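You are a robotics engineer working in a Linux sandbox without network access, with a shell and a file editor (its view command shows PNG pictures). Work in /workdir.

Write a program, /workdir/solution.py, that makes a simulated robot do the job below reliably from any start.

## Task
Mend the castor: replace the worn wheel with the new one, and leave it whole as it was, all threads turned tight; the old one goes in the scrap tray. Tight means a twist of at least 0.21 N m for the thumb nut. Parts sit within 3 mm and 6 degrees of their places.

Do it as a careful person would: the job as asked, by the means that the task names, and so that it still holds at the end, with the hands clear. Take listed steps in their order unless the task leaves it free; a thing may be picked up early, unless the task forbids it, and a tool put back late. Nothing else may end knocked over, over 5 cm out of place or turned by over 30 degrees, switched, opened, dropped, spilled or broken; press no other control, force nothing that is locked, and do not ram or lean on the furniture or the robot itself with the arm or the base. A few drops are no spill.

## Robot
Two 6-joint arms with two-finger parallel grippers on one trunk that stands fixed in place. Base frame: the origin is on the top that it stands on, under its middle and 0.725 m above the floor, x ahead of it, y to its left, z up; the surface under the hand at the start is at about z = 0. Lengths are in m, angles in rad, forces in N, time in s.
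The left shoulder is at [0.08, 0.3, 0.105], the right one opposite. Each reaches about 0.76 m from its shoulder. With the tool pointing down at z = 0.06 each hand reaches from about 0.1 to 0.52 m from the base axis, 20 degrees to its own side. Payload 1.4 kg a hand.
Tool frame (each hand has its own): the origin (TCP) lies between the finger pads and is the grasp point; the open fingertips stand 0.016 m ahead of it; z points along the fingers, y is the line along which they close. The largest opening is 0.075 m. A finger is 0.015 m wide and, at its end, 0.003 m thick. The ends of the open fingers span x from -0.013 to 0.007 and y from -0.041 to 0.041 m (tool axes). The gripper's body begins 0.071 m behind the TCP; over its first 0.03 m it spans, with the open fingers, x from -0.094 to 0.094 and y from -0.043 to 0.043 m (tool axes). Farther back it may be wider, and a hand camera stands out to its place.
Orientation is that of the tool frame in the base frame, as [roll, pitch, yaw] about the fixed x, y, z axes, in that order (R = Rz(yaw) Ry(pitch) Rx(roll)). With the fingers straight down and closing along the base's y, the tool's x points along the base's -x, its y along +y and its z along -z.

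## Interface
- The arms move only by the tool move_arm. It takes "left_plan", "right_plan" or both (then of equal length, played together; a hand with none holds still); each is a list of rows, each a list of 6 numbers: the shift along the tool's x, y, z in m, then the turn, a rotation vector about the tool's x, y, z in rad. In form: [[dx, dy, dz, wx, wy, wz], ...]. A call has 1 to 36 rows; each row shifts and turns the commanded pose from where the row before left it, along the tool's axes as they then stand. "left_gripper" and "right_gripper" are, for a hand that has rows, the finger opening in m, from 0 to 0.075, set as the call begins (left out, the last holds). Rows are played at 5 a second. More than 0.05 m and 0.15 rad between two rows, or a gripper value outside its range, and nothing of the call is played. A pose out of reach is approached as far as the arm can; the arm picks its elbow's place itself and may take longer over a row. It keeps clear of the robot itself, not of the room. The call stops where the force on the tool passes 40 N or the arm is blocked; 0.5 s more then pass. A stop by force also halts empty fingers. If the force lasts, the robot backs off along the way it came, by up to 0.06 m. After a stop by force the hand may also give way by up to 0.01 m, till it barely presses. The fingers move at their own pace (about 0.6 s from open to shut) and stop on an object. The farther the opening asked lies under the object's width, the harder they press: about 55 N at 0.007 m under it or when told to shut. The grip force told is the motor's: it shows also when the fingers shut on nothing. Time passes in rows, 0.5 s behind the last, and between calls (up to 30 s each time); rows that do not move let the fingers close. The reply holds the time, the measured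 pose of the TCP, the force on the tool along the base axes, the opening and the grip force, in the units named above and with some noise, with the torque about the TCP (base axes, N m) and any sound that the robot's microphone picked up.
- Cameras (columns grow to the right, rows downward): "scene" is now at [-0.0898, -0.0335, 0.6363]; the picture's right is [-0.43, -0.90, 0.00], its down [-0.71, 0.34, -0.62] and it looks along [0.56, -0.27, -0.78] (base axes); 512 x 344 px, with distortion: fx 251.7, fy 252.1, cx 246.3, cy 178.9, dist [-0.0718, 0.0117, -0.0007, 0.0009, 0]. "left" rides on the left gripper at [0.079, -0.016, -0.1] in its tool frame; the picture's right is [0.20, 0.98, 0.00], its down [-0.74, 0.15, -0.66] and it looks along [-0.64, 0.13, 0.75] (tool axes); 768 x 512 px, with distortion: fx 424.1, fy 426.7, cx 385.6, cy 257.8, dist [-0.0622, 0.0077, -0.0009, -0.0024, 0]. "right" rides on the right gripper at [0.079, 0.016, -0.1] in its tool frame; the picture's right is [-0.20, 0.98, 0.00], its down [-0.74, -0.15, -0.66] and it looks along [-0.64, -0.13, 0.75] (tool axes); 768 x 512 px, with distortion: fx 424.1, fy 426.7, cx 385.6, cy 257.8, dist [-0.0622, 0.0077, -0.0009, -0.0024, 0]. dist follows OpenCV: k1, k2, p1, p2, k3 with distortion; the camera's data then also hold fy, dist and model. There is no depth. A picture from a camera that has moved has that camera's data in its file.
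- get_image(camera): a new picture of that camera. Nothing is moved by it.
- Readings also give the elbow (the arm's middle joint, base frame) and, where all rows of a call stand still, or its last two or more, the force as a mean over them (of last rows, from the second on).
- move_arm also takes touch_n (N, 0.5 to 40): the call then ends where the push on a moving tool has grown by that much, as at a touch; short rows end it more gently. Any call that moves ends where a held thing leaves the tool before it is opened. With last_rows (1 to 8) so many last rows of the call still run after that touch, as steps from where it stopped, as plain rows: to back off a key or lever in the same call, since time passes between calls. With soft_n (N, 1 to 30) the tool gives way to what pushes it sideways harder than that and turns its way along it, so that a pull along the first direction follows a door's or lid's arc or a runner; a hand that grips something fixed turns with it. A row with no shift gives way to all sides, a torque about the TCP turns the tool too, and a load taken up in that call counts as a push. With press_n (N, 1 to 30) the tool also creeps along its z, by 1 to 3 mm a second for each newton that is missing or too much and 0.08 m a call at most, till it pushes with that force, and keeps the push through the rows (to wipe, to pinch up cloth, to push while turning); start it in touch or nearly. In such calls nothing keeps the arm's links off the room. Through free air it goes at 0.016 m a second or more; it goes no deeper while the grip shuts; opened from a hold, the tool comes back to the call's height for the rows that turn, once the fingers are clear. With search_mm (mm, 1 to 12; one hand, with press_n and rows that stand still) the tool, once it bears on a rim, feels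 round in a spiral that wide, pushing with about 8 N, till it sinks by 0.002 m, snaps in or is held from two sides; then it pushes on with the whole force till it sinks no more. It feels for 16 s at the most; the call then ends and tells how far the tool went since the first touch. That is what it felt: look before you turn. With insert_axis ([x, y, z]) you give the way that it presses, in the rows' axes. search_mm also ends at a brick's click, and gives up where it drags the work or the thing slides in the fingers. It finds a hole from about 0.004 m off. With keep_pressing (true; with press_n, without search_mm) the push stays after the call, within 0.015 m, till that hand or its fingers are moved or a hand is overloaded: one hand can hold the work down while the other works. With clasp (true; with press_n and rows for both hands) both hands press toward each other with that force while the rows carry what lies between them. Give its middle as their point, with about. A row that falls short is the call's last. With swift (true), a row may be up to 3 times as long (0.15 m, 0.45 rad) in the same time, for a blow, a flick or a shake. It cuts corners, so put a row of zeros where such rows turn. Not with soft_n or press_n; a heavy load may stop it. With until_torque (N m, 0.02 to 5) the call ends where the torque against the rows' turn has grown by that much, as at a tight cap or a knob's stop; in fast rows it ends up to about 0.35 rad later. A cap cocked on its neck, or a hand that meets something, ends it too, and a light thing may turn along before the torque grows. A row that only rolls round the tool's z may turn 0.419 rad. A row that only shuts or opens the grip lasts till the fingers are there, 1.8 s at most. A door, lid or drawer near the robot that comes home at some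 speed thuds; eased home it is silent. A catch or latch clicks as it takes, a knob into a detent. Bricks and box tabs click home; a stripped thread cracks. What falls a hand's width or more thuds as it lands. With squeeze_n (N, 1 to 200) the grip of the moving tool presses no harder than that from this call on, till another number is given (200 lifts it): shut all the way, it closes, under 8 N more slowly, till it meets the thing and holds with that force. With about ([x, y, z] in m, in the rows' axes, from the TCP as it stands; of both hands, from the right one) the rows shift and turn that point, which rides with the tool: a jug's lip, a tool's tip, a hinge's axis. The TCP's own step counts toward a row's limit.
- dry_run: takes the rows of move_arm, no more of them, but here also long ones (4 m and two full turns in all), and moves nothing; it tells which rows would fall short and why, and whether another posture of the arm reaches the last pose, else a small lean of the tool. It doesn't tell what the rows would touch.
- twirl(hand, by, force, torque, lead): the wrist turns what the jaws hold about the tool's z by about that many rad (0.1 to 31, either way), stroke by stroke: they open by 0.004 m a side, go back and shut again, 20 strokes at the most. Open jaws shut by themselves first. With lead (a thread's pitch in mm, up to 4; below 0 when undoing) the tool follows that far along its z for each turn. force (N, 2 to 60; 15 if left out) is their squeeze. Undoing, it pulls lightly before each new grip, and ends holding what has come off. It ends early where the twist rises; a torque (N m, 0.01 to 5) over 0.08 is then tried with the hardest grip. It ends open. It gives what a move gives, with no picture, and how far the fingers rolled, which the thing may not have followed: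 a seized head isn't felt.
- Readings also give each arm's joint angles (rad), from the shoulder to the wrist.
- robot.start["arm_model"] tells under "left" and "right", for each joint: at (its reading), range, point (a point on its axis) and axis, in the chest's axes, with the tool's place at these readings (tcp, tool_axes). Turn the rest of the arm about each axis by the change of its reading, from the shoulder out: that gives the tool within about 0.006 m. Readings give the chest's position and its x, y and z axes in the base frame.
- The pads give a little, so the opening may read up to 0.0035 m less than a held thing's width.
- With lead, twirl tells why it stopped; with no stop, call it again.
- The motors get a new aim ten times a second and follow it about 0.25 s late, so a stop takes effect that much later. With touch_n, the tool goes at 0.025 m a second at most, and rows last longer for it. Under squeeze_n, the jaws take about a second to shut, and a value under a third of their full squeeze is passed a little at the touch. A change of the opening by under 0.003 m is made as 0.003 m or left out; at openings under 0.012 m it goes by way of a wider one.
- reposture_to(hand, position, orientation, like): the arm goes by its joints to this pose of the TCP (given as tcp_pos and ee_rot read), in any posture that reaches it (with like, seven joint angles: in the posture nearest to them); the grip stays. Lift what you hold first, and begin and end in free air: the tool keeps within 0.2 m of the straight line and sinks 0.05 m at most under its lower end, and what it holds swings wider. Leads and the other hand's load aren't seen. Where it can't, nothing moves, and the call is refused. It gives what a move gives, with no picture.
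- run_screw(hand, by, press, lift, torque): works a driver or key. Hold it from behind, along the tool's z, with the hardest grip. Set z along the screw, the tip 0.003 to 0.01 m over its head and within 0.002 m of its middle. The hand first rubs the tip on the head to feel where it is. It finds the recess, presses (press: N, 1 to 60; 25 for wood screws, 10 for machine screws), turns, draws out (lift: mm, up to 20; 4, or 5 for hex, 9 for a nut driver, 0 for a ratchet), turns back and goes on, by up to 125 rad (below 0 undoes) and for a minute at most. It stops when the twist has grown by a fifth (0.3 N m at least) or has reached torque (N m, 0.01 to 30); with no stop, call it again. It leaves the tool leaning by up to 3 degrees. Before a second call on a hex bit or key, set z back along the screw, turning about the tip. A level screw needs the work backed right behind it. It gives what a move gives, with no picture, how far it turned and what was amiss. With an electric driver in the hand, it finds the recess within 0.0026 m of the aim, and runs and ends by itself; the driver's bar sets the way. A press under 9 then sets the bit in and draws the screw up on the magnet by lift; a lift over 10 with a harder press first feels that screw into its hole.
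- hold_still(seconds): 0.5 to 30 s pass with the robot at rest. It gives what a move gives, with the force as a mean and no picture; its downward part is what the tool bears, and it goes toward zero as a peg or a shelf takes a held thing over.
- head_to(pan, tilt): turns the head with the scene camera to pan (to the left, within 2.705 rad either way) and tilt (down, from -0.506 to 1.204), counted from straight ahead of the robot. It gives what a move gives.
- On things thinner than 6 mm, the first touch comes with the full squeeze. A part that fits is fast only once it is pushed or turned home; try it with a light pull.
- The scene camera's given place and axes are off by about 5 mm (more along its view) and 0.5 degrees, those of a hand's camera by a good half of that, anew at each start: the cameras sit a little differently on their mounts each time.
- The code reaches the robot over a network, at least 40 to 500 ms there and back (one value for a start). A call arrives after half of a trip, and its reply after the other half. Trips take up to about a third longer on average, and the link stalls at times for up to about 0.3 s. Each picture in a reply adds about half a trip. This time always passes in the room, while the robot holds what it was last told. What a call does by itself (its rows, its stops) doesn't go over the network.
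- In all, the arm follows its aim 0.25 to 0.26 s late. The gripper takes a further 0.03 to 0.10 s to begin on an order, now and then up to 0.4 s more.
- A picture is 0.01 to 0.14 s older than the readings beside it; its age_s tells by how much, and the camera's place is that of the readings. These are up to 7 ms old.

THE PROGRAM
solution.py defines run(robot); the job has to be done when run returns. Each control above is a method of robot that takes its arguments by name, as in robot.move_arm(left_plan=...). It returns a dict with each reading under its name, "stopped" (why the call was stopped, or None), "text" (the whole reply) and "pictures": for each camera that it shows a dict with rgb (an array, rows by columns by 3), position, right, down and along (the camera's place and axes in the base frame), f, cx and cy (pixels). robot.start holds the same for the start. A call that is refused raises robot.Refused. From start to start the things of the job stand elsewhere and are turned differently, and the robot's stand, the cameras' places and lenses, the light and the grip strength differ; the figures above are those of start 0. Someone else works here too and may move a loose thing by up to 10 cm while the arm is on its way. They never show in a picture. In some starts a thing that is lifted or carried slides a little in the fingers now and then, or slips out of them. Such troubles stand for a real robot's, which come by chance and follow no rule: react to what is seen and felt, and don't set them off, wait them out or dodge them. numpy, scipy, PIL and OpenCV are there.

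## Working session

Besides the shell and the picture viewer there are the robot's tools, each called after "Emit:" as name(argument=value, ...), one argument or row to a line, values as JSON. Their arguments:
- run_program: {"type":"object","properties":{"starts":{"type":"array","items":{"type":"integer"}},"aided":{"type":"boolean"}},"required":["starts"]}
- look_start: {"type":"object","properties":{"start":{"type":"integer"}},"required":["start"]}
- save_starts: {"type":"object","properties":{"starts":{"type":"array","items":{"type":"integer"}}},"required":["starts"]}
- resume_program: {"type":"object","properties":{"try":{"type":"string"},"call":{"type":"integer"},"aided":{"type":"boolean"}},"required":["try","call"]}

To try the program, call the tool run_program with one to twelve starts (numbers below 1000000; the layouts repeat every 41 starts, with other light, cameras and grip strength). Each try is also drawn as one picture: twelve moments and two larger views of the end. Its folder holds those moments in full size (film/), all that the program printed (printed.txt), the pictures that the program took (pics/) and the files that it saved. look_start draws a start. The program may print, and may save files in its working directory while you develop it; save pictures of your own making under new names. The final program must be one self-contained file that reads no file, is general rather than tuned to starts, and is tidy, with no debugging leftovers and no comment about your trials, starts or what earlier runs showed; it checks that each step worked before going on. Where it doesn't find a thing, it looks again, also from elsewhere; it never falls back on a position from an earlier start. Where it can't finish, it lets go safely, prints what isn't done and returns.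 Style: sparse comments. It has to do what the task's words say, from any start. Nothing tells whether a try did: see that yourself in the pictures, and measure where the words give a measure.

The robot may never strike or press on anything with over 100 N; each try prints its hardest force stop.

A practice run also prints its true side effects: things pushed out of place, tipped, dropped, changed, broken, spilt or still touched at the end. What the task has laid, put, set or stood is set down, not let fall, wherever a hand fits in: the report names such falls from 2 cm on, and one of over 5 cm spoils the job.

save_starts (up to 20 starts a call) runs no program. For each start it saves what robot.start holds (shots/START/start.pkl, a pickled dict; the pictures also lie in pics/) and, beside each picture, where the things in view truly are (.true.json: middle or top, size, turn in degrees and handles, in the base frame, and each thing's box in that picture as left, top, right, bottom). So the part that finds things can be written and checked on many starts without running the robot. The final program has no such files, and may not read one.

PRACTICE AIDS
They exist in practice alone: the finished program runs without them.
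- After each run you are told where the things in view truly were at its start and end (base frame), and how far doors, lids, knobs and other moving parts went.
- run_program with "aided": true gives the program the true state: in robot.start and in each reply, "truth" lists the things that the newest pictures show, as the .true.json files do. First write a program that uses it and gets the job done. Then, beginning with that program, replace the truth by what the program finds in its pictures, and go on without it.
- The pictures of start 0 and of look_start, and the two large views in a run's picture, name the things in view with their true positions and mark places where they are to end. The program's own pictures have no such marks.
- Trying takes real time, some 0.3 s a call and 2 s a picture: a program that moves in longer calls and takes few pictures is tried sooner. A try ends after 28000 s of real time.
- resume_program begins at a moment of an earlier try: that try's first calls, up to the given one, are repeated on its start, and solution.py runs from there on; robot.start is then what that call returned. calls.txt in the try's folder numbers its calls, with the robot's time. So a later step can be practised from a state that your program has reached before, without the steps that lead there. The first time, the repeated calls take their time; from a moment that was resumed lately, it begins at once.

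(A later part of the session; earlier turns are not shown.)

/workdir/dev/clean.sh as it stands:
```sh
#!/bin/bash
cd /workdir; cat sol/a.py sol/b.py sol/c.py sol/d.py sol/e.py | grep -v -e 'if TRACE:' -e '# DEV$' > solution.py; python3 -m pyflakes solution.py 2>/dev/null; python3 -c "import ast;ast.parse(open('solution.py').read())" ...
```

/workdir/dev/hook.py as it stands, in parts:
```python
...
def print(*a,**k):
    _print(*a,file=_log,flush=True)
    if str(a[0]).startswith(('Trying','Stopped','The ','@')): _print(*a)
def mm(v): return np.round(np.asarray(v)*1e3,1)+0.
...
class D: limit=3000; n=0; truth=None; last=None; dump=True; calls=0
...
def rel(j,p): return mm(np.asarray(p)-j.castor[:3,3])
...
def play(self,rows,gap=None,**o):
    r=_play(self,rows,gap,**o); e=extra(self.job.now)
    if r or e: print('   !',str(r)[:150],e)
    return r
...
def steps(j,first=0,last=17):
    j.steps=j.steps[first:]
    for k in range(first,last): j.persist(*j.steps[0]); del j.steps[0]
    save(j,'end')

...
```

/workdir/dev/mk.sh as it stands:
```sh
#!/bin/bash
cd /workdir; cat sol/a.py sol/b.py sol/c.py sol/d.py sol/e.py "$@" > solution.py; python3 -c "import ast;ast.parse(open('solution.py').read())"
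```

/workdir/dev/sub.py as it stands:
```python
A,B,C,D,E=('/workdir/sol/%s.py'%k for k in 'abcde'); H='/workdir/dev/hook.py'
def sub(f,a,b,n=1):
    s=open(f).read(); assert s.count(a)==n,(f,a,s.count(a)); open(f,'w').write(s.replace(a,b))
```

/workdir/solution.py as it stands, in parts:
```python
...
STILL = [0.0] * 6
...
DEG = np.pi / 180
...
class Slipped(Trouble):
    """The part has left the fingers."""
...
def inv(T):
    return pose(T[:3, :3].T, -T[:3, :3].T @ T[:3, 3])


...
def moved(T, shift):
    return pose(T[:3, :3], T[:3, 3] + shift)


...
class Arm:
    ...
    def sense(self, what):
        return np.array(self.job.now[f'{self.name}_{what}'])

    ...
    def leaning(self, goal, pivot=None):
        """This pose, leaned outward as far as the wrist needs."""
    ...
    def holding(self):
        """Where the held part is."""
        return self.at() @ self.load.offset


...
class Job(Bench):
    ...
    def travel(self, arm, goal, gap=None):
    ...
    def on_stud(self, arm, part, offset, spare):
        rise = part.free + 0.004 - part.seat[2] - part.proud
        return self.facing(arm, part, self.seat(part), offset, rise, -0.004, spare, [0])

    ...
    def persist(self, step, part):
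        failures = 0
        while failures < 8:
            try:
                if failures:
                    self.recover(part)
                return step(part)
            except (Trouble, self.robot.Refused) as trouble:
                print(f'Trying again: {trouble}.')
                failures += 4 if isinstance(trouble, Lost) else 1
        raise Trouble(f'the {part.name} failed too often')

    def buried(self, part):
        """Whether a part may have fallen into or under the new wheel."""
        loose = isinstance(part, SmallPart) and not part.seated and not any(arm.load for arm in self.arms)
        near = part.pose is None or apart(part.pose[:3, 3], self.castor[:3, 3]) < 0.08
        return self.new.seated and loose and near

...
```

Emit:
resume_program(
  try="060_start224",
  call=166,
  aided=true,
)

```text
start 224: the program ran to its end; ended at 429 s after 45 calls; force stops 0; side effects: none; picture: runs/062_start224/film.png
truly, at the start (base frame, m): new wheel middle [0.23, 0.044, 0.031], turned -65.0 degrees; side plate middle [0.3, -0.159, 0.099], turned -90.0 degrees; thumb nut middle [0.3, -0.203, 0.111], turned -90.0 degrees; thumb nut middle [0.3, -0.115, 0.111], turned -90.0 degrees; yellow axle cap middle [0.3, -0.115, 0.126], turned -90.0 degrees; worn wheel middle [0.3, -0.115, 0.059], turned -90.0 degrees; castor fork in its holder middle [0.3, -0.178, 0.068], turned -90.0 degrees; scrap tray middle [0.31, -0.45, 0.023], turned -90.0 degrees; repair board middle [0.32, -0.115, 0.005], turned -90.0 degrees; castor leaflet middle [0.598, -0.169, 0.133], turned -87.0 degrees; yut throwing stick middle [0.43, 0.582, 0.046], turned -90.0 degrees; yut throwing stick middle [0.43, 0.614, 0.046], turned -90.0 degrees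; game tray middle [0.43, 0.63, 0.05], turned -180.0 degrees; yut throwing stick middle [0.43, 0.646, 0.046], turned -90.0 degrees; new year envelope middle [0.65, 0.65, 0.036], its own corners [[0.597, 0.564, 0.035], [0.687, 0.556, 0.035], [0.703, 0.736, 0.035], [0.613, 0.744, 0.035]], 100% lying open
truly, at the end (base frame, m): new wheel middle [0.23, 0.044, 0.031], turned -65.0 degrees; side plate middle [0.3, -0.159, 0.099], turned -90.0 degrees; thumb nut middle [0.3, -0.203, 0.111], turned -90.0 degrees; thumb nut middle [0.154, -0.076, 0.007], turned 88.0 degrees; yellow axle cap middle [0.339, -0.045, 0.017], turned -105.0 degrees; worn wheel middle [0.3, -0.115, 0.059], turned -90.0 degrees; scrap tray top [0.31, -0.45, 0.013], turned -90.0 degrees; scrap tray middle [0.31, -0.45, 0.023], turned -90.0 degrees; castor fork in its holder middle [0.3, -0.178, 0.068], turned -90.0 degrees; repair board middle [0.32, -0.115, 0.005], turned -90.0 degrees; yut throwing stick middle [0.43, 0.582, 0.046], turned -90.0 degrees; yut throwing stick middle [0.43, 0.614, 0.046], turned -90.0 degrees; game tray middle [0.43, 0.63, 0.05], turned -180.0 degrees; yut throwing stick middle [0.43, 0.646, 0.046], turned -90.0 degrees; yut throwing stick middle [0.43, 0.678, 0.046], turned -90.0 degrees; castor leaflet middle [0.598, -0.169, 0.133], turned -87.0 degrees
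@ restore /workdir/runs/060_start224/r28.state 1 373.6
@ DONE
```

Emit:
resume_program(
  try="059_start187",
  call=692,
  aided=true,
)

```text
start 187: the program ran to its end; ended at 1765 s after 226 calls; force stops 0; side effects: none; picture: runs/063_start187/film.png
truly, at the start (base frame, m): new wheel middle [0.246, 0.391, 0.031], turned -125.0 degrees; side plate middle [0.3, -0.059, 0.099], turned -90.0 degrees; thumb nut middle [0.3, -0.103, 0.111], turned -90.0 degrees; thumb nut middle [0.3, -0.015, 0.111], turned -90.0 degrees; yellow axle cap middle [0.3, -0.015, 0.126], turned -90.0 degrees; worn wheel middle [0.3, -0.015, 0.059], turned -90.0 degrees; scrap tray top [0.31, -0.35, 0.013], turned -90.0 degrees; scrap tray middle [0.31, -0.35, 0.023], turned -90.0 degrees; castor fork in its holder middle [0.3, -0.078, 0.068], turned -90.0 degrees; castor leaflet middle [0.587, 0.078, 0.133], turned -93.0 degrees; repair board middle [0.32, -0.015, 0.005], turned -90.0 degrees; ginger sweet carton back flap middle [0.365, -0.645, 0.215], turned to 106.0 degrees (shut 0.0, open 108.0); yut throwing stick middle [0.43, 0.682, 0.046], turned -90.0 degrees; yut throwing stick middle [0.43, 0.714, 0.046], turned -90.0 degrees; game tray middle [0.43, 0.73, 0.05], turned -180.0 degrees
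truly, at the end (base frame, m): new wheel middle [0.3, -0.015, 0.059], turned 102.0 degrees; side plate middle [0.3, -0.059, 0.099], turned -90.0 degrees; thumb nut middle [0.3, -0.103, 0.111], turned -110.0 degrees; thumb nut middle [0.3, -0.015, 0.111], turned -173.0 degrees; yellow axle cap middle [0.3, -0.015, 0.126], turned 113.0 degrees; worn wheel middle [0.309, -0.348, 0.035], turned -160.0 degrees; scrap tray top [0.31, -0.35, 0.013], turned -90.0 degrees; scrap tray middle [0.31, -0.35, 0.023], turned -90.0 degrees; castor fork in its holder middle [0.3, -0.078, 0.068], turned -90.0 degrees; ginger sweet carton back flap middle [0.365, -0.645, 0.215], turned to 106.0 degrees (shut 0.0, open 108.0); repair board middle [0.32, -0.015, 0.005], turned -90.0 degrees; yut throwing stick middle [0.43, 0.682, 0.046], turned -90.0 degrees; yut throwing stick middle [0.43, 0.714, 0.046], turned -90.0 degrees
truly, parts that move: ginger sweet carton back flap turns from 0 (shut) to 108 (open) degrees: 106 at the start, 106 to 106 on the way, 106 at the end; ginger sweet carton left flap turns from 0 (shut) to 108 (open) degrees: 100 at the start, 100 to 100 on the way, 100 at the end
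@ restore /workdir/runs/059_start187/r87.state 15 1312.4
Trying again: the cap came down on something.
Trying again: the left arm cannot reach [0.29 0.19 0.17].
@ DONE
```

```bash
cd /workdir && cut -c1-170 runs/062_start224/log.txt; cut -c1-170 runs/063_start187/log.txt
```

```text
@ restore /workdir/runs/060_start224/r28.state 1 373.6
RECOVER axle nut
SAVED r28 373.6
  lift None -> [  0.8  -2.  190.3] F [-3.2 -2.8 -4.2]
L28 r t378 sc 0.69/437 inn [ 0.4 -0.3 -0.3] 0.2 tcp [ -4.2  -4.6 179.6]
  proud axle nut 6.9 0.64/59
     truth thumb nut [  0. -88. 111.] -90.0 0
     truth thumb nut [  0.   0. 118.] 58.0 0
STEP 16 remove axle nut t378 real 3 cpu 1
SAVED s16 377.8
L29 r t380 sc 0.72/512 inn [ 0.4 -0.3  0.5] 0.2 tcp [ -0.5  -1.4 157.5]
L30 r t382 sc 0.70/481 inn [ 0.1  0.  -0.2] 0.1 tcp [  0.4  -0.1 137.9]
   pull 3.1 [-1.  -1.3 -2.7]
PARK [-145.9   40.4    0. ] yaw 0.0
PLAN axle nut right lean 9.0 at [  0.    0.  110.9] yaw 0.0
L31 r t394 sc 0.72/468 inn [ 0.2  0.  -0.1] 0.1 tcp [ -1.8  -1.4 152.4]
L32 r t396 sc 0.70/450 inn [-0.1 -0.4 -0.1] 0.1 tcp [ -2.6  -1.6 136.9]
  picked gap 27.4 off [ 1.   0.2 19.6]
L33 r t400 sc 0.73/378 inn [-0.4  0.   0.3] 0.1 tcp [ -1.9  -1.2 130.7] | axle nut 0.65/49 off [ 1.2  0.  19.7] at [ -0.4  -0.1 111.1] tilt [0.5 0.6]
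  lift None -> [  0.1   0.1 139.1] F [-3.3 -2.3 -2.5]
PARK [-145.9   40.4    0. ] yaw 0.0
L34 r t407 sc 0.59/92 inn [ 0.4 -1.9 -0.6] 0.3 tcp [-145.    37.7   39.3] | axle nut 0.82/62 off [ 1.  -0.1 19.6] at [-144.    39.5   19.8] tilt [0.  0.1]
  lower False -> [-146.6   39.5   -0.8] F [-1.8 -2.8 18.3]
  lift None -> [-147.5   36.8   40.3] F [ 0.3 -0.6 -2.1]
L35 r t421 sc 0.62/95 inn [ 0.6 -0.4  0.3] 0.1 tcp [-147.    36.4   40.6]
  loc   axle nut 0.71/88 at [-146.    39.5   -0.1] ax [0.   0.01 1.  ] hd 66.0
     truth thumb nut [  0. -88. 111.] -90.0 0
     truth thumb nut [-146.   39.    7.] 88.0 0
@ DONE
SAVED end 420.9
@ restore /workdir/runs/059_start187/r87.state 15 1312.4
RECOVER cap
SAVED r87 1312.4
  lift None -> [ -1.4  -3.  174.7] F [2.7 1.6 1. ]
L87 r t1317 sc 0.75/477 inn [ 0.2 -0.5 -0.6] 0.2 tcp [ -9.3 -12.3 177.5]
  proud cap None 0.29/8
L88 r t1320 sc 0.67/491 inn [-1.3  0.7  0.5] 0.1 tcp [-124.1  -71.3  179.4]
  loc   cap 0.95/64 at [-106.  -32.   15.] ax [ 0.15 -0.61 -0.78] hd 97.8
     truth yellow axle cap [-105.  -38.    9.] -36.0 143
STEP 16 install cap t1320 real 707 cpu 4
SAVED s16 1320.3
PLAN cap none
SHOVE cap right gap 75 lean 14.0 from [-118.8  -47.5    8.1] by [-48.5 -28.    0. ]
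L89 r t1331 sc 0.84/164 inn [ 1.8 -1.6  0.3] 0.2 tcp [-116.9  -52.7   55.7]
  loc   cap 0.95/65 at [-105.7  -32.7   15.2] ax [ 0.14 -0.59 -0.79] hd 97.3
  lift None -> [-155.7  -75.5   58.4] F [ 0.1  0.2 -1.3]
L90 r t1353 sc 0.67/475 inn [-1.5  0.4 -0.1] 0.2 tcp [-157.2  -81.2  179.2]
  loc   cap 0.78/34 at [-127.6  -45.6    1.8] ax [ 0.35 -0.32  0.88] hd 151.4
     truth yellow axle cap [-124.  -49.    9.] -90.0 90
  shoved True None
PARK [-73.7 100.2   8.6] yaw 72.0
PLAN cap left lean RIGHTING 2.5 roll -28.4 left 0.0 at [-127.6  -45.6    1.8] yaw 29.8
L91 l t1367 sc 0.84/165 inn [ 0.7  0.2 -1.5] 0.2 tcp [-130.   -47.7   49.6]
  loc   cap 0.96/56 at [-130.5  -48.7    7.4] ax [1. 0. 0.] hd 179.8
  lift None -> [-133.5  -48.8   78.9] F [ 0.5  0.3 -1.4]
PARK none
PARK none
PARK [-67.6 102.4  16.3] yaw 70.7
PLAN cap left lean RIGHTING -3.6 roll 89.8 left 59.3 at [-130.5  -48.7    7.4] yaw -107.0
L92 l t1398 sc 0.96/41 inn [ 0.6  0.3 -0.4] 0.1 tcp [-126.5  -48.4   47.5]
  loc   cap 0.99/29 at [-132.5  -49.7    7.9] ax [ 1.    0.02 -0.01] hd 181.3
L93 l t1404 sc 0.97/37 inn [0. 0. 0.] 0.0 tcp [-125.9  -49.5   24.2]
  loc   cap 0.96/32 at [-131.7  -49.     7.7] ax [1.   0.03 0.04] hd 181.9
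L94 l t1409 sc 0.96/36 inn [0. 0. 0.] 0.0 tcp [-125.1  -49.    18. ]
  loc   cap 1.00/34 at [-130.6  -48.7    9.1] ax [1.   0.02 0.07] hd 181.0
  picked gap 17.0 off [-8.   0.   8.8]
L95 l t1416 sc 0.96/42 inn [ 0.   0.3 -0.6] 0.2 tcp [-123.   -48.1   17.7] | cap 0.87/17 off [-8.2  0.2  8.6] at [-130.7  -48.5    8.7] tilt [57.1  1.9]
  lift None -> [-134.4  -48.2   27.2] F [ 0.1  0.1 -1.9]
PARK [-67.9 102.3  16. ] yaw 70.8
L96 l t1430 sc 0.35/56 inn [0. 0. 0.] 0.0 tcp [-70.5 101.   44.9] | cap 0.84/16 off [-8.2  0.2  8.6] at [-68.7 101.6  33.2] tilt [-44.5 -14.8]
  lower False -> [-69.7 101.2  13.6] F [ 2.2  1.6 10.7]
  lift None -> [-75.6  97.7  57. ] F [ 1.4  0.2 -1.8]
L97 l t1448 sc 0.86/164 inn [ 3.4 -1.6 -0.1] 1.0 tcp [-72.2  96.1  56.9]
  loc   cap 0.98/28 at [-70.4  96.4  16.8] ax [-0.92 -0.39  0.1 ] hd 22.8
PARK [-38.9 119.4  10.4] yaw 72.3
PLAN cap left lean RIGHTING -34.0 roll -84.4 left -11.4 at [-70.4  96.4  16.8] yaw -104.7
L98 l t1464 sc 0.84/245 inn [ 0.3  0.4 -0.7] 0.3 tcp [-85.1  91.3  54.9]
  loc   cap 0.98/28 at [-70.1  96.8  17.7] ax [-0.92 -0.38  0.1 ] hd 22.7
L99 l t1469 sc 0.80/168 inn [-0.3 -0.9 -1.2] 0.5 tcp [-82.9  91.1  31.6]
  loc   cap 0.97/27 at [-70.   96.1  16.7] ax [-0.92 -0.38  0.09] hd 22.8
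L100 l t1474 sc 0.79/146 inn [ 0.2 -0.4  0.2] 0.1 tcp [-82.7  90.5  26.1]
  loc   cap 1.06/52 at [-81.   91.4  17.4] ax [ 0.92  0.38 -0.05] hd 202.5
  lift None -> [-85.6  91.3  54.1] F [ 1.2  0.7 -1.9]
PARK [-39.9 119.   11.6] yaw 72.5
PLAN cap left lean RIGHTING -34.0 roll -92.6 left -19.6 at [-81.   91.4  17.4] yaw 77.4
L101 l t1492 sc 0.86/171 inn [ 2.5 -0.4 -0.3] 0.7 tcp [-68.5  94.7  57.6]
  loc   cap 1.01/49 at [-80.9  91.8  17.6] ax [ 0.92  0.38 -0.03] hd 202.3
L102 l t1496 sc 0.85/132 inn [ 1.2 -0.5  0.1] 0.4 tcp [-69.9  95.1  34.3]
  loc   cap 1.01/49 at [-80.6  91.5  17.2] ax [ 0.93  0.38 -0.02] hd 202.3
L103 l t1501 sc 0.86/112 inn [-0.8 -0.6  0. ] 0.2 tcp [-69.9  95.8  26.1]
  loc   cap 0.92/45 at [-80.3  92.   17.6] ax [ 0.93  0.37 -0.02] hd 202.0
  picked gap 16.9 off [ 5.2  0.7 13.9]
L104 l t1508 sc 0.85/116 inn [ 0.2 -0.2  0.1] 0.1 tcp [-68.6  95.7  26.3] | cap 0.76/9 off [ 5.3  0.  14. ] at [-79.9  91.   17.7] tilt [53.1 21.4]
  lift None -> [-81.4  90.1  36.3] F [ 1.   0.6 -1.8]
PARK [-39.7 119.1  11.4] yaw 72.4
L105 l t1523 sc 0.67/100 inn [-0.4 -0.7  0.1] 0.1 tcp [-45.5 115.5  42.9] | cap 0.86/29 off [-5.7  0.   7.5] at [-37.3 119.7  40.5] tilt [12.3  6.6]
  lower False -> [-39.  119.   23.8] F [-2.1 -1.5 13.2]
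Trying again: the cap came down on something.
RECOVER cap
SAVED r106 1533.2
     truth yellow axle cap [-41. 118.  33.] 145.0 161
L106 l t1533 sc 0.73/79 inn [ 0.2 -0.5  0.3] 0.2 tcp [-46.8 114.4  26.9] | cap 0.96/34 off [ 5.   0.  14.8] at [-42.8 116.4  11.9] tilt [19.7  9.9]
PARK [ 14.8 178.3  11.5] yaw 72.4
L107 l t1543 sc 0.97/53 inn [ 0.3  0.5 -0.1] 0.3 tcp [  8.7 171.9  42.7] | cap 0.95/34 off [ 4.9  0.  14.8] at [ 12.6 175.5  28. ] tilt [13.9 13.1]
  lower False -> [ 14.8 179.4  11.2] F [-1.5 -4.8 11.9]
  lift None -> [  9.9 172.5  53.3] F [ 0.7 -0.1 -2.2]
L108 l t1558 sc 0.98/54 inn [ 0.   0.2 -0.1] 0.1 tcp [  9.9 172.7  53.2]
  loc   cap 1.03/59 at [ 12.  175.3  24.3] ax [ 0.01  0.01 -1.  ] hd 82.3
     truth yellow axle cap [ 12. 177.  17.] 162.0 180
PARK [-16.  206.4  21.5] yaw -91.6
PLAN cap left lean RIGHTING -34.0 roll -179.4 left -106.4 at [ 12.  175.3  24.3] yaw 82.1
L109 l t1573 sc 0.98/33 inn [0. 0. 0.] 0.0 tcp [ 14. 176.  52.]
  loc   cap 1.01/54 at [  9.9 175.7  23.5] ax [-0.03  0.04 -1.  ] hd 82.3
L110 l t1578 sc 0.98/27 inn [0. 0. 0.] 0.0 tcp [ 12.4 177.7  32.3]
  loc   cap 0.87/54 at [ 10.1 175.9  22.7] ax [-0.03  0.01 -1.  ] hd 82.2
L111 l t1584 sc 0.99/26 inn [0. 0. 0.] 0.0 tcp [ 13.8 180.4  25.9]
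  loc   cap 0.86/53 at [ 10.5 177.1  22.9] ax [-0.03  0.01 -1.  ] hd 82.2
  picked gap 16.9 off [3.4 0.8 5.1]
L112 l t1590 sc 0.98/26 inn [0. 0. 0.] 0.0 tcp [ 14.7 181.1  25.3] | cap 0.69/35 off [3.6 0.1 5.1] at [ 11.  176.6  23. ] tilt [-2.   0.3]
  lift None -> [ 10.  175.1  41. ] F [ 0.5 -0.7 -1.1]
PARK [-16.  206.3  21.8] yaw -91.6
Trying again: the left arm cannot reach [0.29 0.19 0.17].
RECOVER cap
SAVED r113 1599.0
     truth yellow axle cap [ 13. 177.  17.] 162.0 178
L113 l t1599 sc 0.80/118 inn [0.4 0.  0.4] 0.4 tcp [ 12.8 180.1 164.3] | cap 0.69/35 off [3.6 0.1 5.3] at [  9.5 175.3 161.7] tilt [10.5 -6.4]
PARK [-124.   126.6   13.2] yaw -61.6
L114 l t1612 sc 0.67/156 inn [1.4 1.1 0.8] 0.4 tcp [-125.8  127.5   37.2] | cap 0.65/32 off [3.5 0.  5.2] at [-126.1  127.1   30.9] tilt [-27.8 -46.9]
  lower False -> [-124.7  125.5   11.3] F [0.9 1.3 9.4]
  lift None -> [-126.2  123.9   48.9] F [ 0.7  0.8 -1.6]
L115 l t1628 sc 0.69/257 inn [-0.6 -0.4 -0.3] 0.3 tcp [-126.8  123.5   48.6]
  loc   cap 0.91/58 at [-122.7  131.4    9.7] ax [-0.52 -0.86  0.  ] hd 238.8
     truth yellow axle cap [-128.  122.    9.] -31.0 90
PARK [-129.5  119.3    2.6] yaw 90.5
PLAN cap left lean RIGHTING -34.0 roll -89.7 left -16.7 at [-122.7  131.4    9.7] yaw -63.5
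L116 l t1644 sc 0.79/66 inn [-0.9 -0.7 -1.1] 0.6 tcp [-130.9  120.5   47.8]
  loc   cap 0.94/26 at [-124.2  129.2   10.4] ax [-0.52 -0.85  0.01] hd 238.4
L117 l t1648 sc 0.78/39 inn [0. 0. 0.] 0.0 tcp [-131.8  117.8   27. ]
  loc   cap 0.95/26 at [-125.2  129.3   10. ] ax [-0.52 -0.85  0.02] hd 238.4
L118 l t1654 sc 0.80/32 inn [0. 0. 0.] 0.0 tcp [-132.2  117.9   18.3]
  loc   cap 0.94/26 at [-124.7  129.8    9.4] ax [-0.52 -0.85  0.  ] hd 238.5
  picked gap 16.9 off [ 6.4  0.8 15.4]
L119 l t1660 sc 0.79/34 inn [0. 0. 0.] 0.0 tcp [-132.6  118.3   18.5] | cap 0.86/38 off [ 9.5  0.  11.3] at [-125.2  130.4   14.5] tilt [-29.7 -48.9]
  lift None -> [-127.1  129.9   31. ] F [ 1.3  1.5 -2. ]
PARK [-129.8  119.2    3. ] yaw 90.6
L120 l t1677 sc 0.79/106 inn [-0.6 -1.7  0.5] 0.4 tcp [-131.2  115.4   35.9] | cap 0.91/40 off [ 9.5  0.1 11.3] at [-131.5  115.2   21.1] tilt [16.6  9.9]
  lower False -> [-129.1  119.6    3.5] F [-2.1  0.4 11.3]
  lift None -> [-131.3  118.7   47.1] F [ 0.8 -1.9 -0.2]
L121 l t1693 sc 0.71/150 inn [-0.1  0.3 -0.1] 0.3 tcp [-131.5  119.    47. ]
  loc   cap 0.93/29 at [-126.3  121.1    2.1] ax [0.01 0.01 1.  ] hd 35.8
PLAN cap left lean 12.0 at [-126.3  121.1    2.1] yaw 0.0
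L122 l t1703 sc 0.80/54 inn [0.2 0.4 0. ] 0.2 tcp [-128.7  125.6   44.8]
  loc   cap 1.05/41 at [-124.7  122.4    2.7] ax [0.   0.01 1.  ] hd 42.3
L123 l t1707 sc 0.93/39 inn [0. 0. 0.] 0.0 tcp [-127.7  124.1   26.5]
  loc   cap 1.01/41 at [-124.8  123.4    2.7] ax [0.   0.01 1.  ] hd 48.4
L124 l t1711 sc 0.97/33 inn [0. 0. 0.] 0.0 tcp [-126.3  125.9   19.9]
  loc   cap 0.97/40 at [-123.8  123.1    1.9] ax [0.   0.01 1.  ] hd 54.6
  picked gap 17.0 off [ 1.3  0.7 17.8]
L125 l t1717 sc 0.96/25 inn [0. 0. 0.] 0.0 tcp [-125.7  125.1   19.6] | cap 0.63/14 off [ 0.9  0.1 17.6] at [-124.2  122.6    2.2] tilt [ 0.3 -0.3]
  lift None -> [-126.2  121.8   21. ] F [ 1.1  0.2 -1.8]
L126 l t1725 sc 0.76/615 inn [-1.9  0.5  0.3] 0.3 tcp [ -6.5   0.1 158.7] | cap 0.79/18 off [ 0.8 -0.1 17.6] at [ -4.8  -2.5 141.4] tilt [ 0.4 -0.2]
  lower True -> [  0.    0.2 130. ] F [ 3.2 -3.5  1.9]
L127 l t1732 sc 0.77/600 inn [-0.4  0.5 -0.1] 0.1 tcp [ -2.3   3.3 147.3] | cap 0.72/17 off [ 0.9  0.  17.6] at [ -0.5   0.8 129.9] tilt [0.2 0. ]
  lower True -> [ -0.4   0.2 123.1] F [-2.6  2.6 -0.2]
  lower True -> [ -0.4   0.3 120.8] F [ 1.7 -3.1  8.5]
  lower False -> [ -2.5  -0.9 120.2] F [ 2.1 -2.2  9.2]
   ! None ['heard: snap']
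  lift None -> [ -9.3  -1.  160.4] F [-2.5  3.9 -2.2]
L128 l t1755 sc 0.76/589 inn [1.3 0.8 0.5] 0.3 tcp [ -8.   -0.2 160.9]
  proud cap 0.2 0.87/40
     truth yellow axle cap [  0.   0. 126.] 113.0 0
@ DONE
SAVED end 1755.2
```

```bash
cd /workdir && ls runs | tail -4 && tail -3 solution.py && grep -n "def buried\|def loose\|def programme" sol/e.py
```

```text
060_start224
061_start224
062_start224
063_start187
    except Trouble as t: print('@ FAILED',t)
    save(j,'end'); j.withdraw()
def run(robot): go(robot,['060_start224','060_start206','059_start187'],1)
26:    def programme(self, step, wheel):
567:    def loose(self, arm, nut):
726:    def buried(self, part):
```

Emit:
resume_program(
  try="060_start206",
  call=712,
  aided=true,
)

```text
start 206: the program ran to its end; ended at 1575 s after 138 calls; force stops 0; side effects: none; picture: runs/064_start206/film.png
truly, at the start (base frame, m): new wheel middle [0.235, 0.388, 0.031], turned -81.0 degrees; side plate middle [0.25, -0.009, 0.099], turned -90.0 degrees; thumb nut middle [0.25, -0.053, 0.111], turned -90.0 degrees; thumb nut middle [0.25, 0.035, 0.111], turned -90.0 degrees; yellow axle cap middle [0.25, 0.035, 0.126], turned -90.0 degrees; worn wheel middle [0.25, 0.035, 0.059], turned -90.0 degrees; scrap tray top [0.26, -0.3, 0.013], turned -90.0 degrees; scrap tray middle [0.26, -0.3, 0.023], turned -90.0 degrees; castor leaflet middle [0.546, 0.115, 0.133], turned -91.0 degrees; castor fork in its holder middle [0.25, -0.028, 0.068], turned -90.0 degrees; repair board middle [0.27, 0.035, 0.005], turned -90.0 degrees; ginger sweet carton middle [0.315, -0.73, 0.125], turned 0.0 degrees; yut throwing stick middle [0.38, 0.732, 0.046], turned -90.0 degrees
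truly, at the end (base frame, m): new wheel middle [0.25, 0.035, 0.059], turned 142.0 degrees; side plate middle [0.25, -0.008, 0.099], turned -90.0 degrees; thumb nut middle [0.25, -0.053, 0.111], turned 33.0 degrees; thumb nut middle [0.25, 0.035, 0.111], turned 112.0 degrees; yellow axle cap middle [0.246, 0.155, 0.017], turned -43.0 degrees; worn wheel middle [0.258, -0.299, 0.035], turned -151.0 degrees; scrap tray top [0.26, -0.3, 0.013], turned -90.0 degrees; scrap tray middle [0.26, -0.3, 0.023], turned -90.0 degrees; ginger sweet carton back flap middle [0.315, -0.595, 0.215], turned to 106.0 degrees (shut 0.0, open 108.0); castor fork in its holder middle [0.25, -0.027, 0.068], turned -90.0 degrees; repair board middle [0.27, 0.035, 0.005], turned -90.0 degrees; ginger sweet bag middle [0.314, -0.732, 0.132], turned 0.0 degrees; ginger sweet carton middle [0.315, -0.73, 0.125], turned 0.0 degrees; castor leaflet middle [0.546, 0.115, 0.133], turned -91.0 degrees
truly, parts that move: ginger sweet carton back flap turns from 0 (shut) to 108 (open) degrees: 106 at the start, 106 to 106 on the way, 106 at the end
@ restore /workdir/runs/060_start206/r92.state 14 1302.1
@ DONE
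```

```bash
cd /workdir; cut -c1-170 runs/064_start206/log.txt | head -90
```

```text
@ restore /workdir/runs/060_start206/r92.state 14 1302.1
RECOVER axle nut
SAVED r92 1302.1
  lift None -> [112.5 118.1 208.4] F [ 0.2  0.  -1.4]
L92 l t1308 sc 0.76/552 inn [-0.7 -0.1 -0.8] 0.2 tcp [ -5.3   4.2 179.1]
  proud axle nut None 0.19/17
L93 l t1312 sc 0.84/89 inn [0.6 0.4 0.8] 0.3 tcp [113.8 119.9 178.6]
  loc   axle nut 0.76/91 at [155.1  96.6  13.2] ax [ 0.18  0.98 -0.04] hd 259.7
     truth thumb nut [  0. -89. 111.] 33.0 0
     truth thumb nut [157. 103.  14.] 171.0 90
STEP 16 install axle nut t1312 real 896 cpu 4
SAVED s16 1311.8
PARK [ 53.9 194.2  21. ] yaw -58.9
PLAN axle nut left lean RIGHTING 2.5 roll 92.6 left 56.1 at [155.1  96.6  13.2] yaw -73.9
L94 l t1322 sc 0.73/52 inn [0.7 0.  0. ] 0.2 tcp [157.8 104.6  62.1]
  loc   axle nut 0.64/75 at [155.4  95.5  13.5] ax [0.18 0.98 0.01] hd 259.7
L95 l t1326 sc 0.79/31 inn [0. 0. 0.] 0.0 tcp [157.6 102.6  31.3]
  loc   axle nut 0.64/74 at [155.2  92.7  12.5] ax [0.17 0.98 0.01] hd 260.1
L96 l t1330 sc 0.89/32 inn [0. 0. 0.] 0.0 tcp [157.2  99.9  23.9]
  loc   axle nut 0.59/76 at [154.8  92.2  12.1] ax [0.18 0.98 0.01] hd 259.8
  picked gap 26.9 off [-7.6 -0.5 11.7]
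L97 l t1336 sc 0.83/32 inn [0. 0. 0.] 0.0 tcp [156.7 100.   23.4] | axle nut 0.78/61 off [-7.3  0.2 11.7] at [155.4  92.3  12. ] tilt [10.3 56.4]
  lift None -> [156.7  91.   30. ] F [ 0.  -0.5 -2.9]
PARK [ 53.8 194.5  20.5] yaw -58.9
L98 l t1347 sc 0.98/20 inn [0. 0. 0.] 0.0 tcp [ 55.5 192.4  53.2] | axle nut 0.88/70 off [-7.3  0.2 11.8] at [ 55.7 192.9  39.3] tilt [-11.3  44.1]
  lower False -> [ 53.2 195.9  17.3] F [ 0.2 -4.6 10.2]
  lift None -> [ 56.8 192.9  70.2] F [-0.3  0.  -1.1]
L99 l t1366 sc 0.98/24 inn [0. 0. 0.] 0.0 tcp [ 56.8 192.9  70.2]
  loc   axle nut 0.85/75 at [ 55.1 192.7   9.3] ax [0. 0. 1.] hd 92.4
PLAN axle nut left lean 6.0 at [ 55.1 192.7   9.3] yaw 0.0
L100 l t1374 sc 0.97/34 inn [0. 0. 0.] 0.0 tcp [ 55.  192.6  52.4]
  loc   axle nut 0.64/77 at [ 52.8 193.2   6.8] ax [ 0.01 -0.01  1.  ] hd 95.2
L101 l t1377 sc 0.97/27 inn [0. 0. 0.] 0.0 tcp [ 52.5 193.2  33.6]
  loc   axle nut 0.67/80 at [ 53.4 192.3   5.9] ax [ 0.01 -0.02  1.  ] hd 95.0
L102 l t1381 sc 0.97/25 inn [0. 0. 0.] 0.0 tcp [ 52.1 192.2  25.2]
  loc   axle nut 0.75/86 at [ 53.2 191.8   5.9] ax [ 0.02 -0.02  1.  ] hd 95.2
  picked gap 28.8 off [ 1.   0.3 18.3]
L103 l t1388 sc 0.96/26 inn [0. 0. 0.] 0.0 tcp [ 52.4 191.5  24.2] | axle nut 0.80/66 off [ 0.8  0.2 18.1] at [ 53.3 191.7   6.1] tilt [ 0.8 -1. ]
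  lift None -> [ 54.8 190.   24.9] F [ 0.4  0.3 -2.4]
L104 l t1396 sc 0.74/498 inn [-0.1  0.2 -1.5] 0.4 tcp [ -1.6   1.5 158.1] | axle nut 0.82/68 off [ 0.8  0.2 18.1] at [ -0.9   0.8 139.9] tilt [ 0.4 -0.2]
  lower True -> [ -0.2  -0.2 131.3] F [ 1.1 -2.4  1.6]
L105 l t1401 sc 0.75/477 inn [-0.1  0.1  0.1] 0.1 tcp [ -1.    0.6 149.5] | axle nut 0.84/70 off [ 0.7  0.2 18.2] at [ -0.3  -0.1 131.4] tilt [ 0.4 -0.1]
  lower True -> [  0.2  -0.3 123.4] F [ 1.8 -2.9  0.5]
  lower True -> [  0.5  -0.2 119.8] F [ 3.3 -3.3  0.6]
  lower True -> [  0.3  -0.5 116.5] F [ 1.7 -2.4  0.9]
  lower False -> [  0.9  -0.8 110.6] F [ 1.9 -1.8  9.3]
  lift None -> [  2.   -1.2 151.9] F [-3.4  2.5 -1.7]
L106 l t1418 sc 0.73/528 inn [-0.6  0.1  0.2] 0.1 tcp [  1.5  -1.1 152. ]
  proud axle nut 6.7 0.87/78
L107 l t1420 sc 0.75/569 inn [ 0.4 -0.1 -1. ] 0.1 tcp [  0.7  -0.1 154.9]
L108 l t1422 sc 0.73/526 inn [ 0.6  0.6 -0.1] 0.2 tcp [  0.5   0.4 137.9]
   ! stopped in row 13 (left hand): the torque grew by the amount asked; the commanded pose is now the measured one []
   ! stopped in row 6 (left hand): the torque grew by the amount asked; the commanded pose is now the measured one []
  lift None -> [ -1.1  -1.7 147.1] F [-1.1  0.8 -0.4]
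L109 l t1566 sc 0.76/575 inn [-0.3 -0.6 -0.4] 0.1 tcp [ -1.4  -2.3 146.7]
  proud axle nut -0.6 0.85/76
     truth thumb nut [  0. -89. 111.] 33.0 0
     truth thumb nut [  0.  -1. 111.] 112.0 0
@ DONE
SAVED end 1566.2
```

```bash
cd /workdir && cat > /tmp/p.py <<'E'
import sys; sys.path.insert(0,'/workdir/dev')
from sub import *
sub(E,"""            except (Trouble, self.robot.Refused) as trouble:
                print(f'Trying again: {trouble}.')
""","""            except (Trouble, self.robot.Refused) as trouble:
                if isinstance(trouble, Lost) and self.buried(part):
                    raise
                print(f'Trying again: {trouble}.')
""")
E
python3 /tmp/p.py && dev/clean.sh && cat > dev/e22.py <<'E'

D.limit=3900; D.case=None; D.short=False
CASES=[('remove','cap'),('remove','spacer'),('install','spacer'),('install','spacer'),('install','cap'),('install','cap'),('install','cap'),('install','axle nut')]
_take=Job.take
def take(j,part):
    a=_take(j,part)
    if D.case==(j.steps[0][0].__name__,part.name):
        D.case=None; ang=D.rng.uniform(-20,200)*DEG; r=D.rng.uniform(.028,.034)
        P=j.on_stud(a,part,part.offset,-1)
        j.travel(a,a.leaning(moved(P,[r*np.cos(ang),r*np.sin(ang),.135-P[2,3]])@inv(part.offset)))
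        print('@ DROP',part.name,j.steps[0][0].__name__,rel(j,a.holding()[:3,3])); a.load=None
        a.play([STILL]*2,a.sense('finger_gap')+.006); a.play([STILL]*2,0); a.load=part; D.short=True
        raise Slipped('the %s slipped out of the fingers'%part.name)
    return a
Job.take=take
_seek,_inspect=Job.seek,Job.inspect
class Enough(Exception): pass
def inspect(j,*a):
    D.views+=1
    if D.short and D.views>9: raise Enough
    return _inspect(j,*a)
def seek(j,thing,hint=None):
    D.views=0
    try: return _seek(j,thing,hint)
    except Enough: thing.pose=None; print('   seek cut short'); return False
Job.seek,Job.inspect=seek,inspect
_run=run
def run(robot):
    D.rng=np.random.default_rng(int(np.asarray(robot.start['pictures']['scene']['rgb'],dtype=np.int64).sum()))
    D.case=CASES[D.rng.integers(len(CASES))]; print('@ case',D.case)
    _run(robot)
E
sed -i "s/('Trying','Stopped','The ','@')/('Trying','Stopped','The ','@','Taking')/" dev/hook.py; dev/mk.sh dev/hook.py dev/e22.py; python3 -m pyflakes solution.py | head
```

```text
1844 solution.py
python3.13: No module named pyflakes
```

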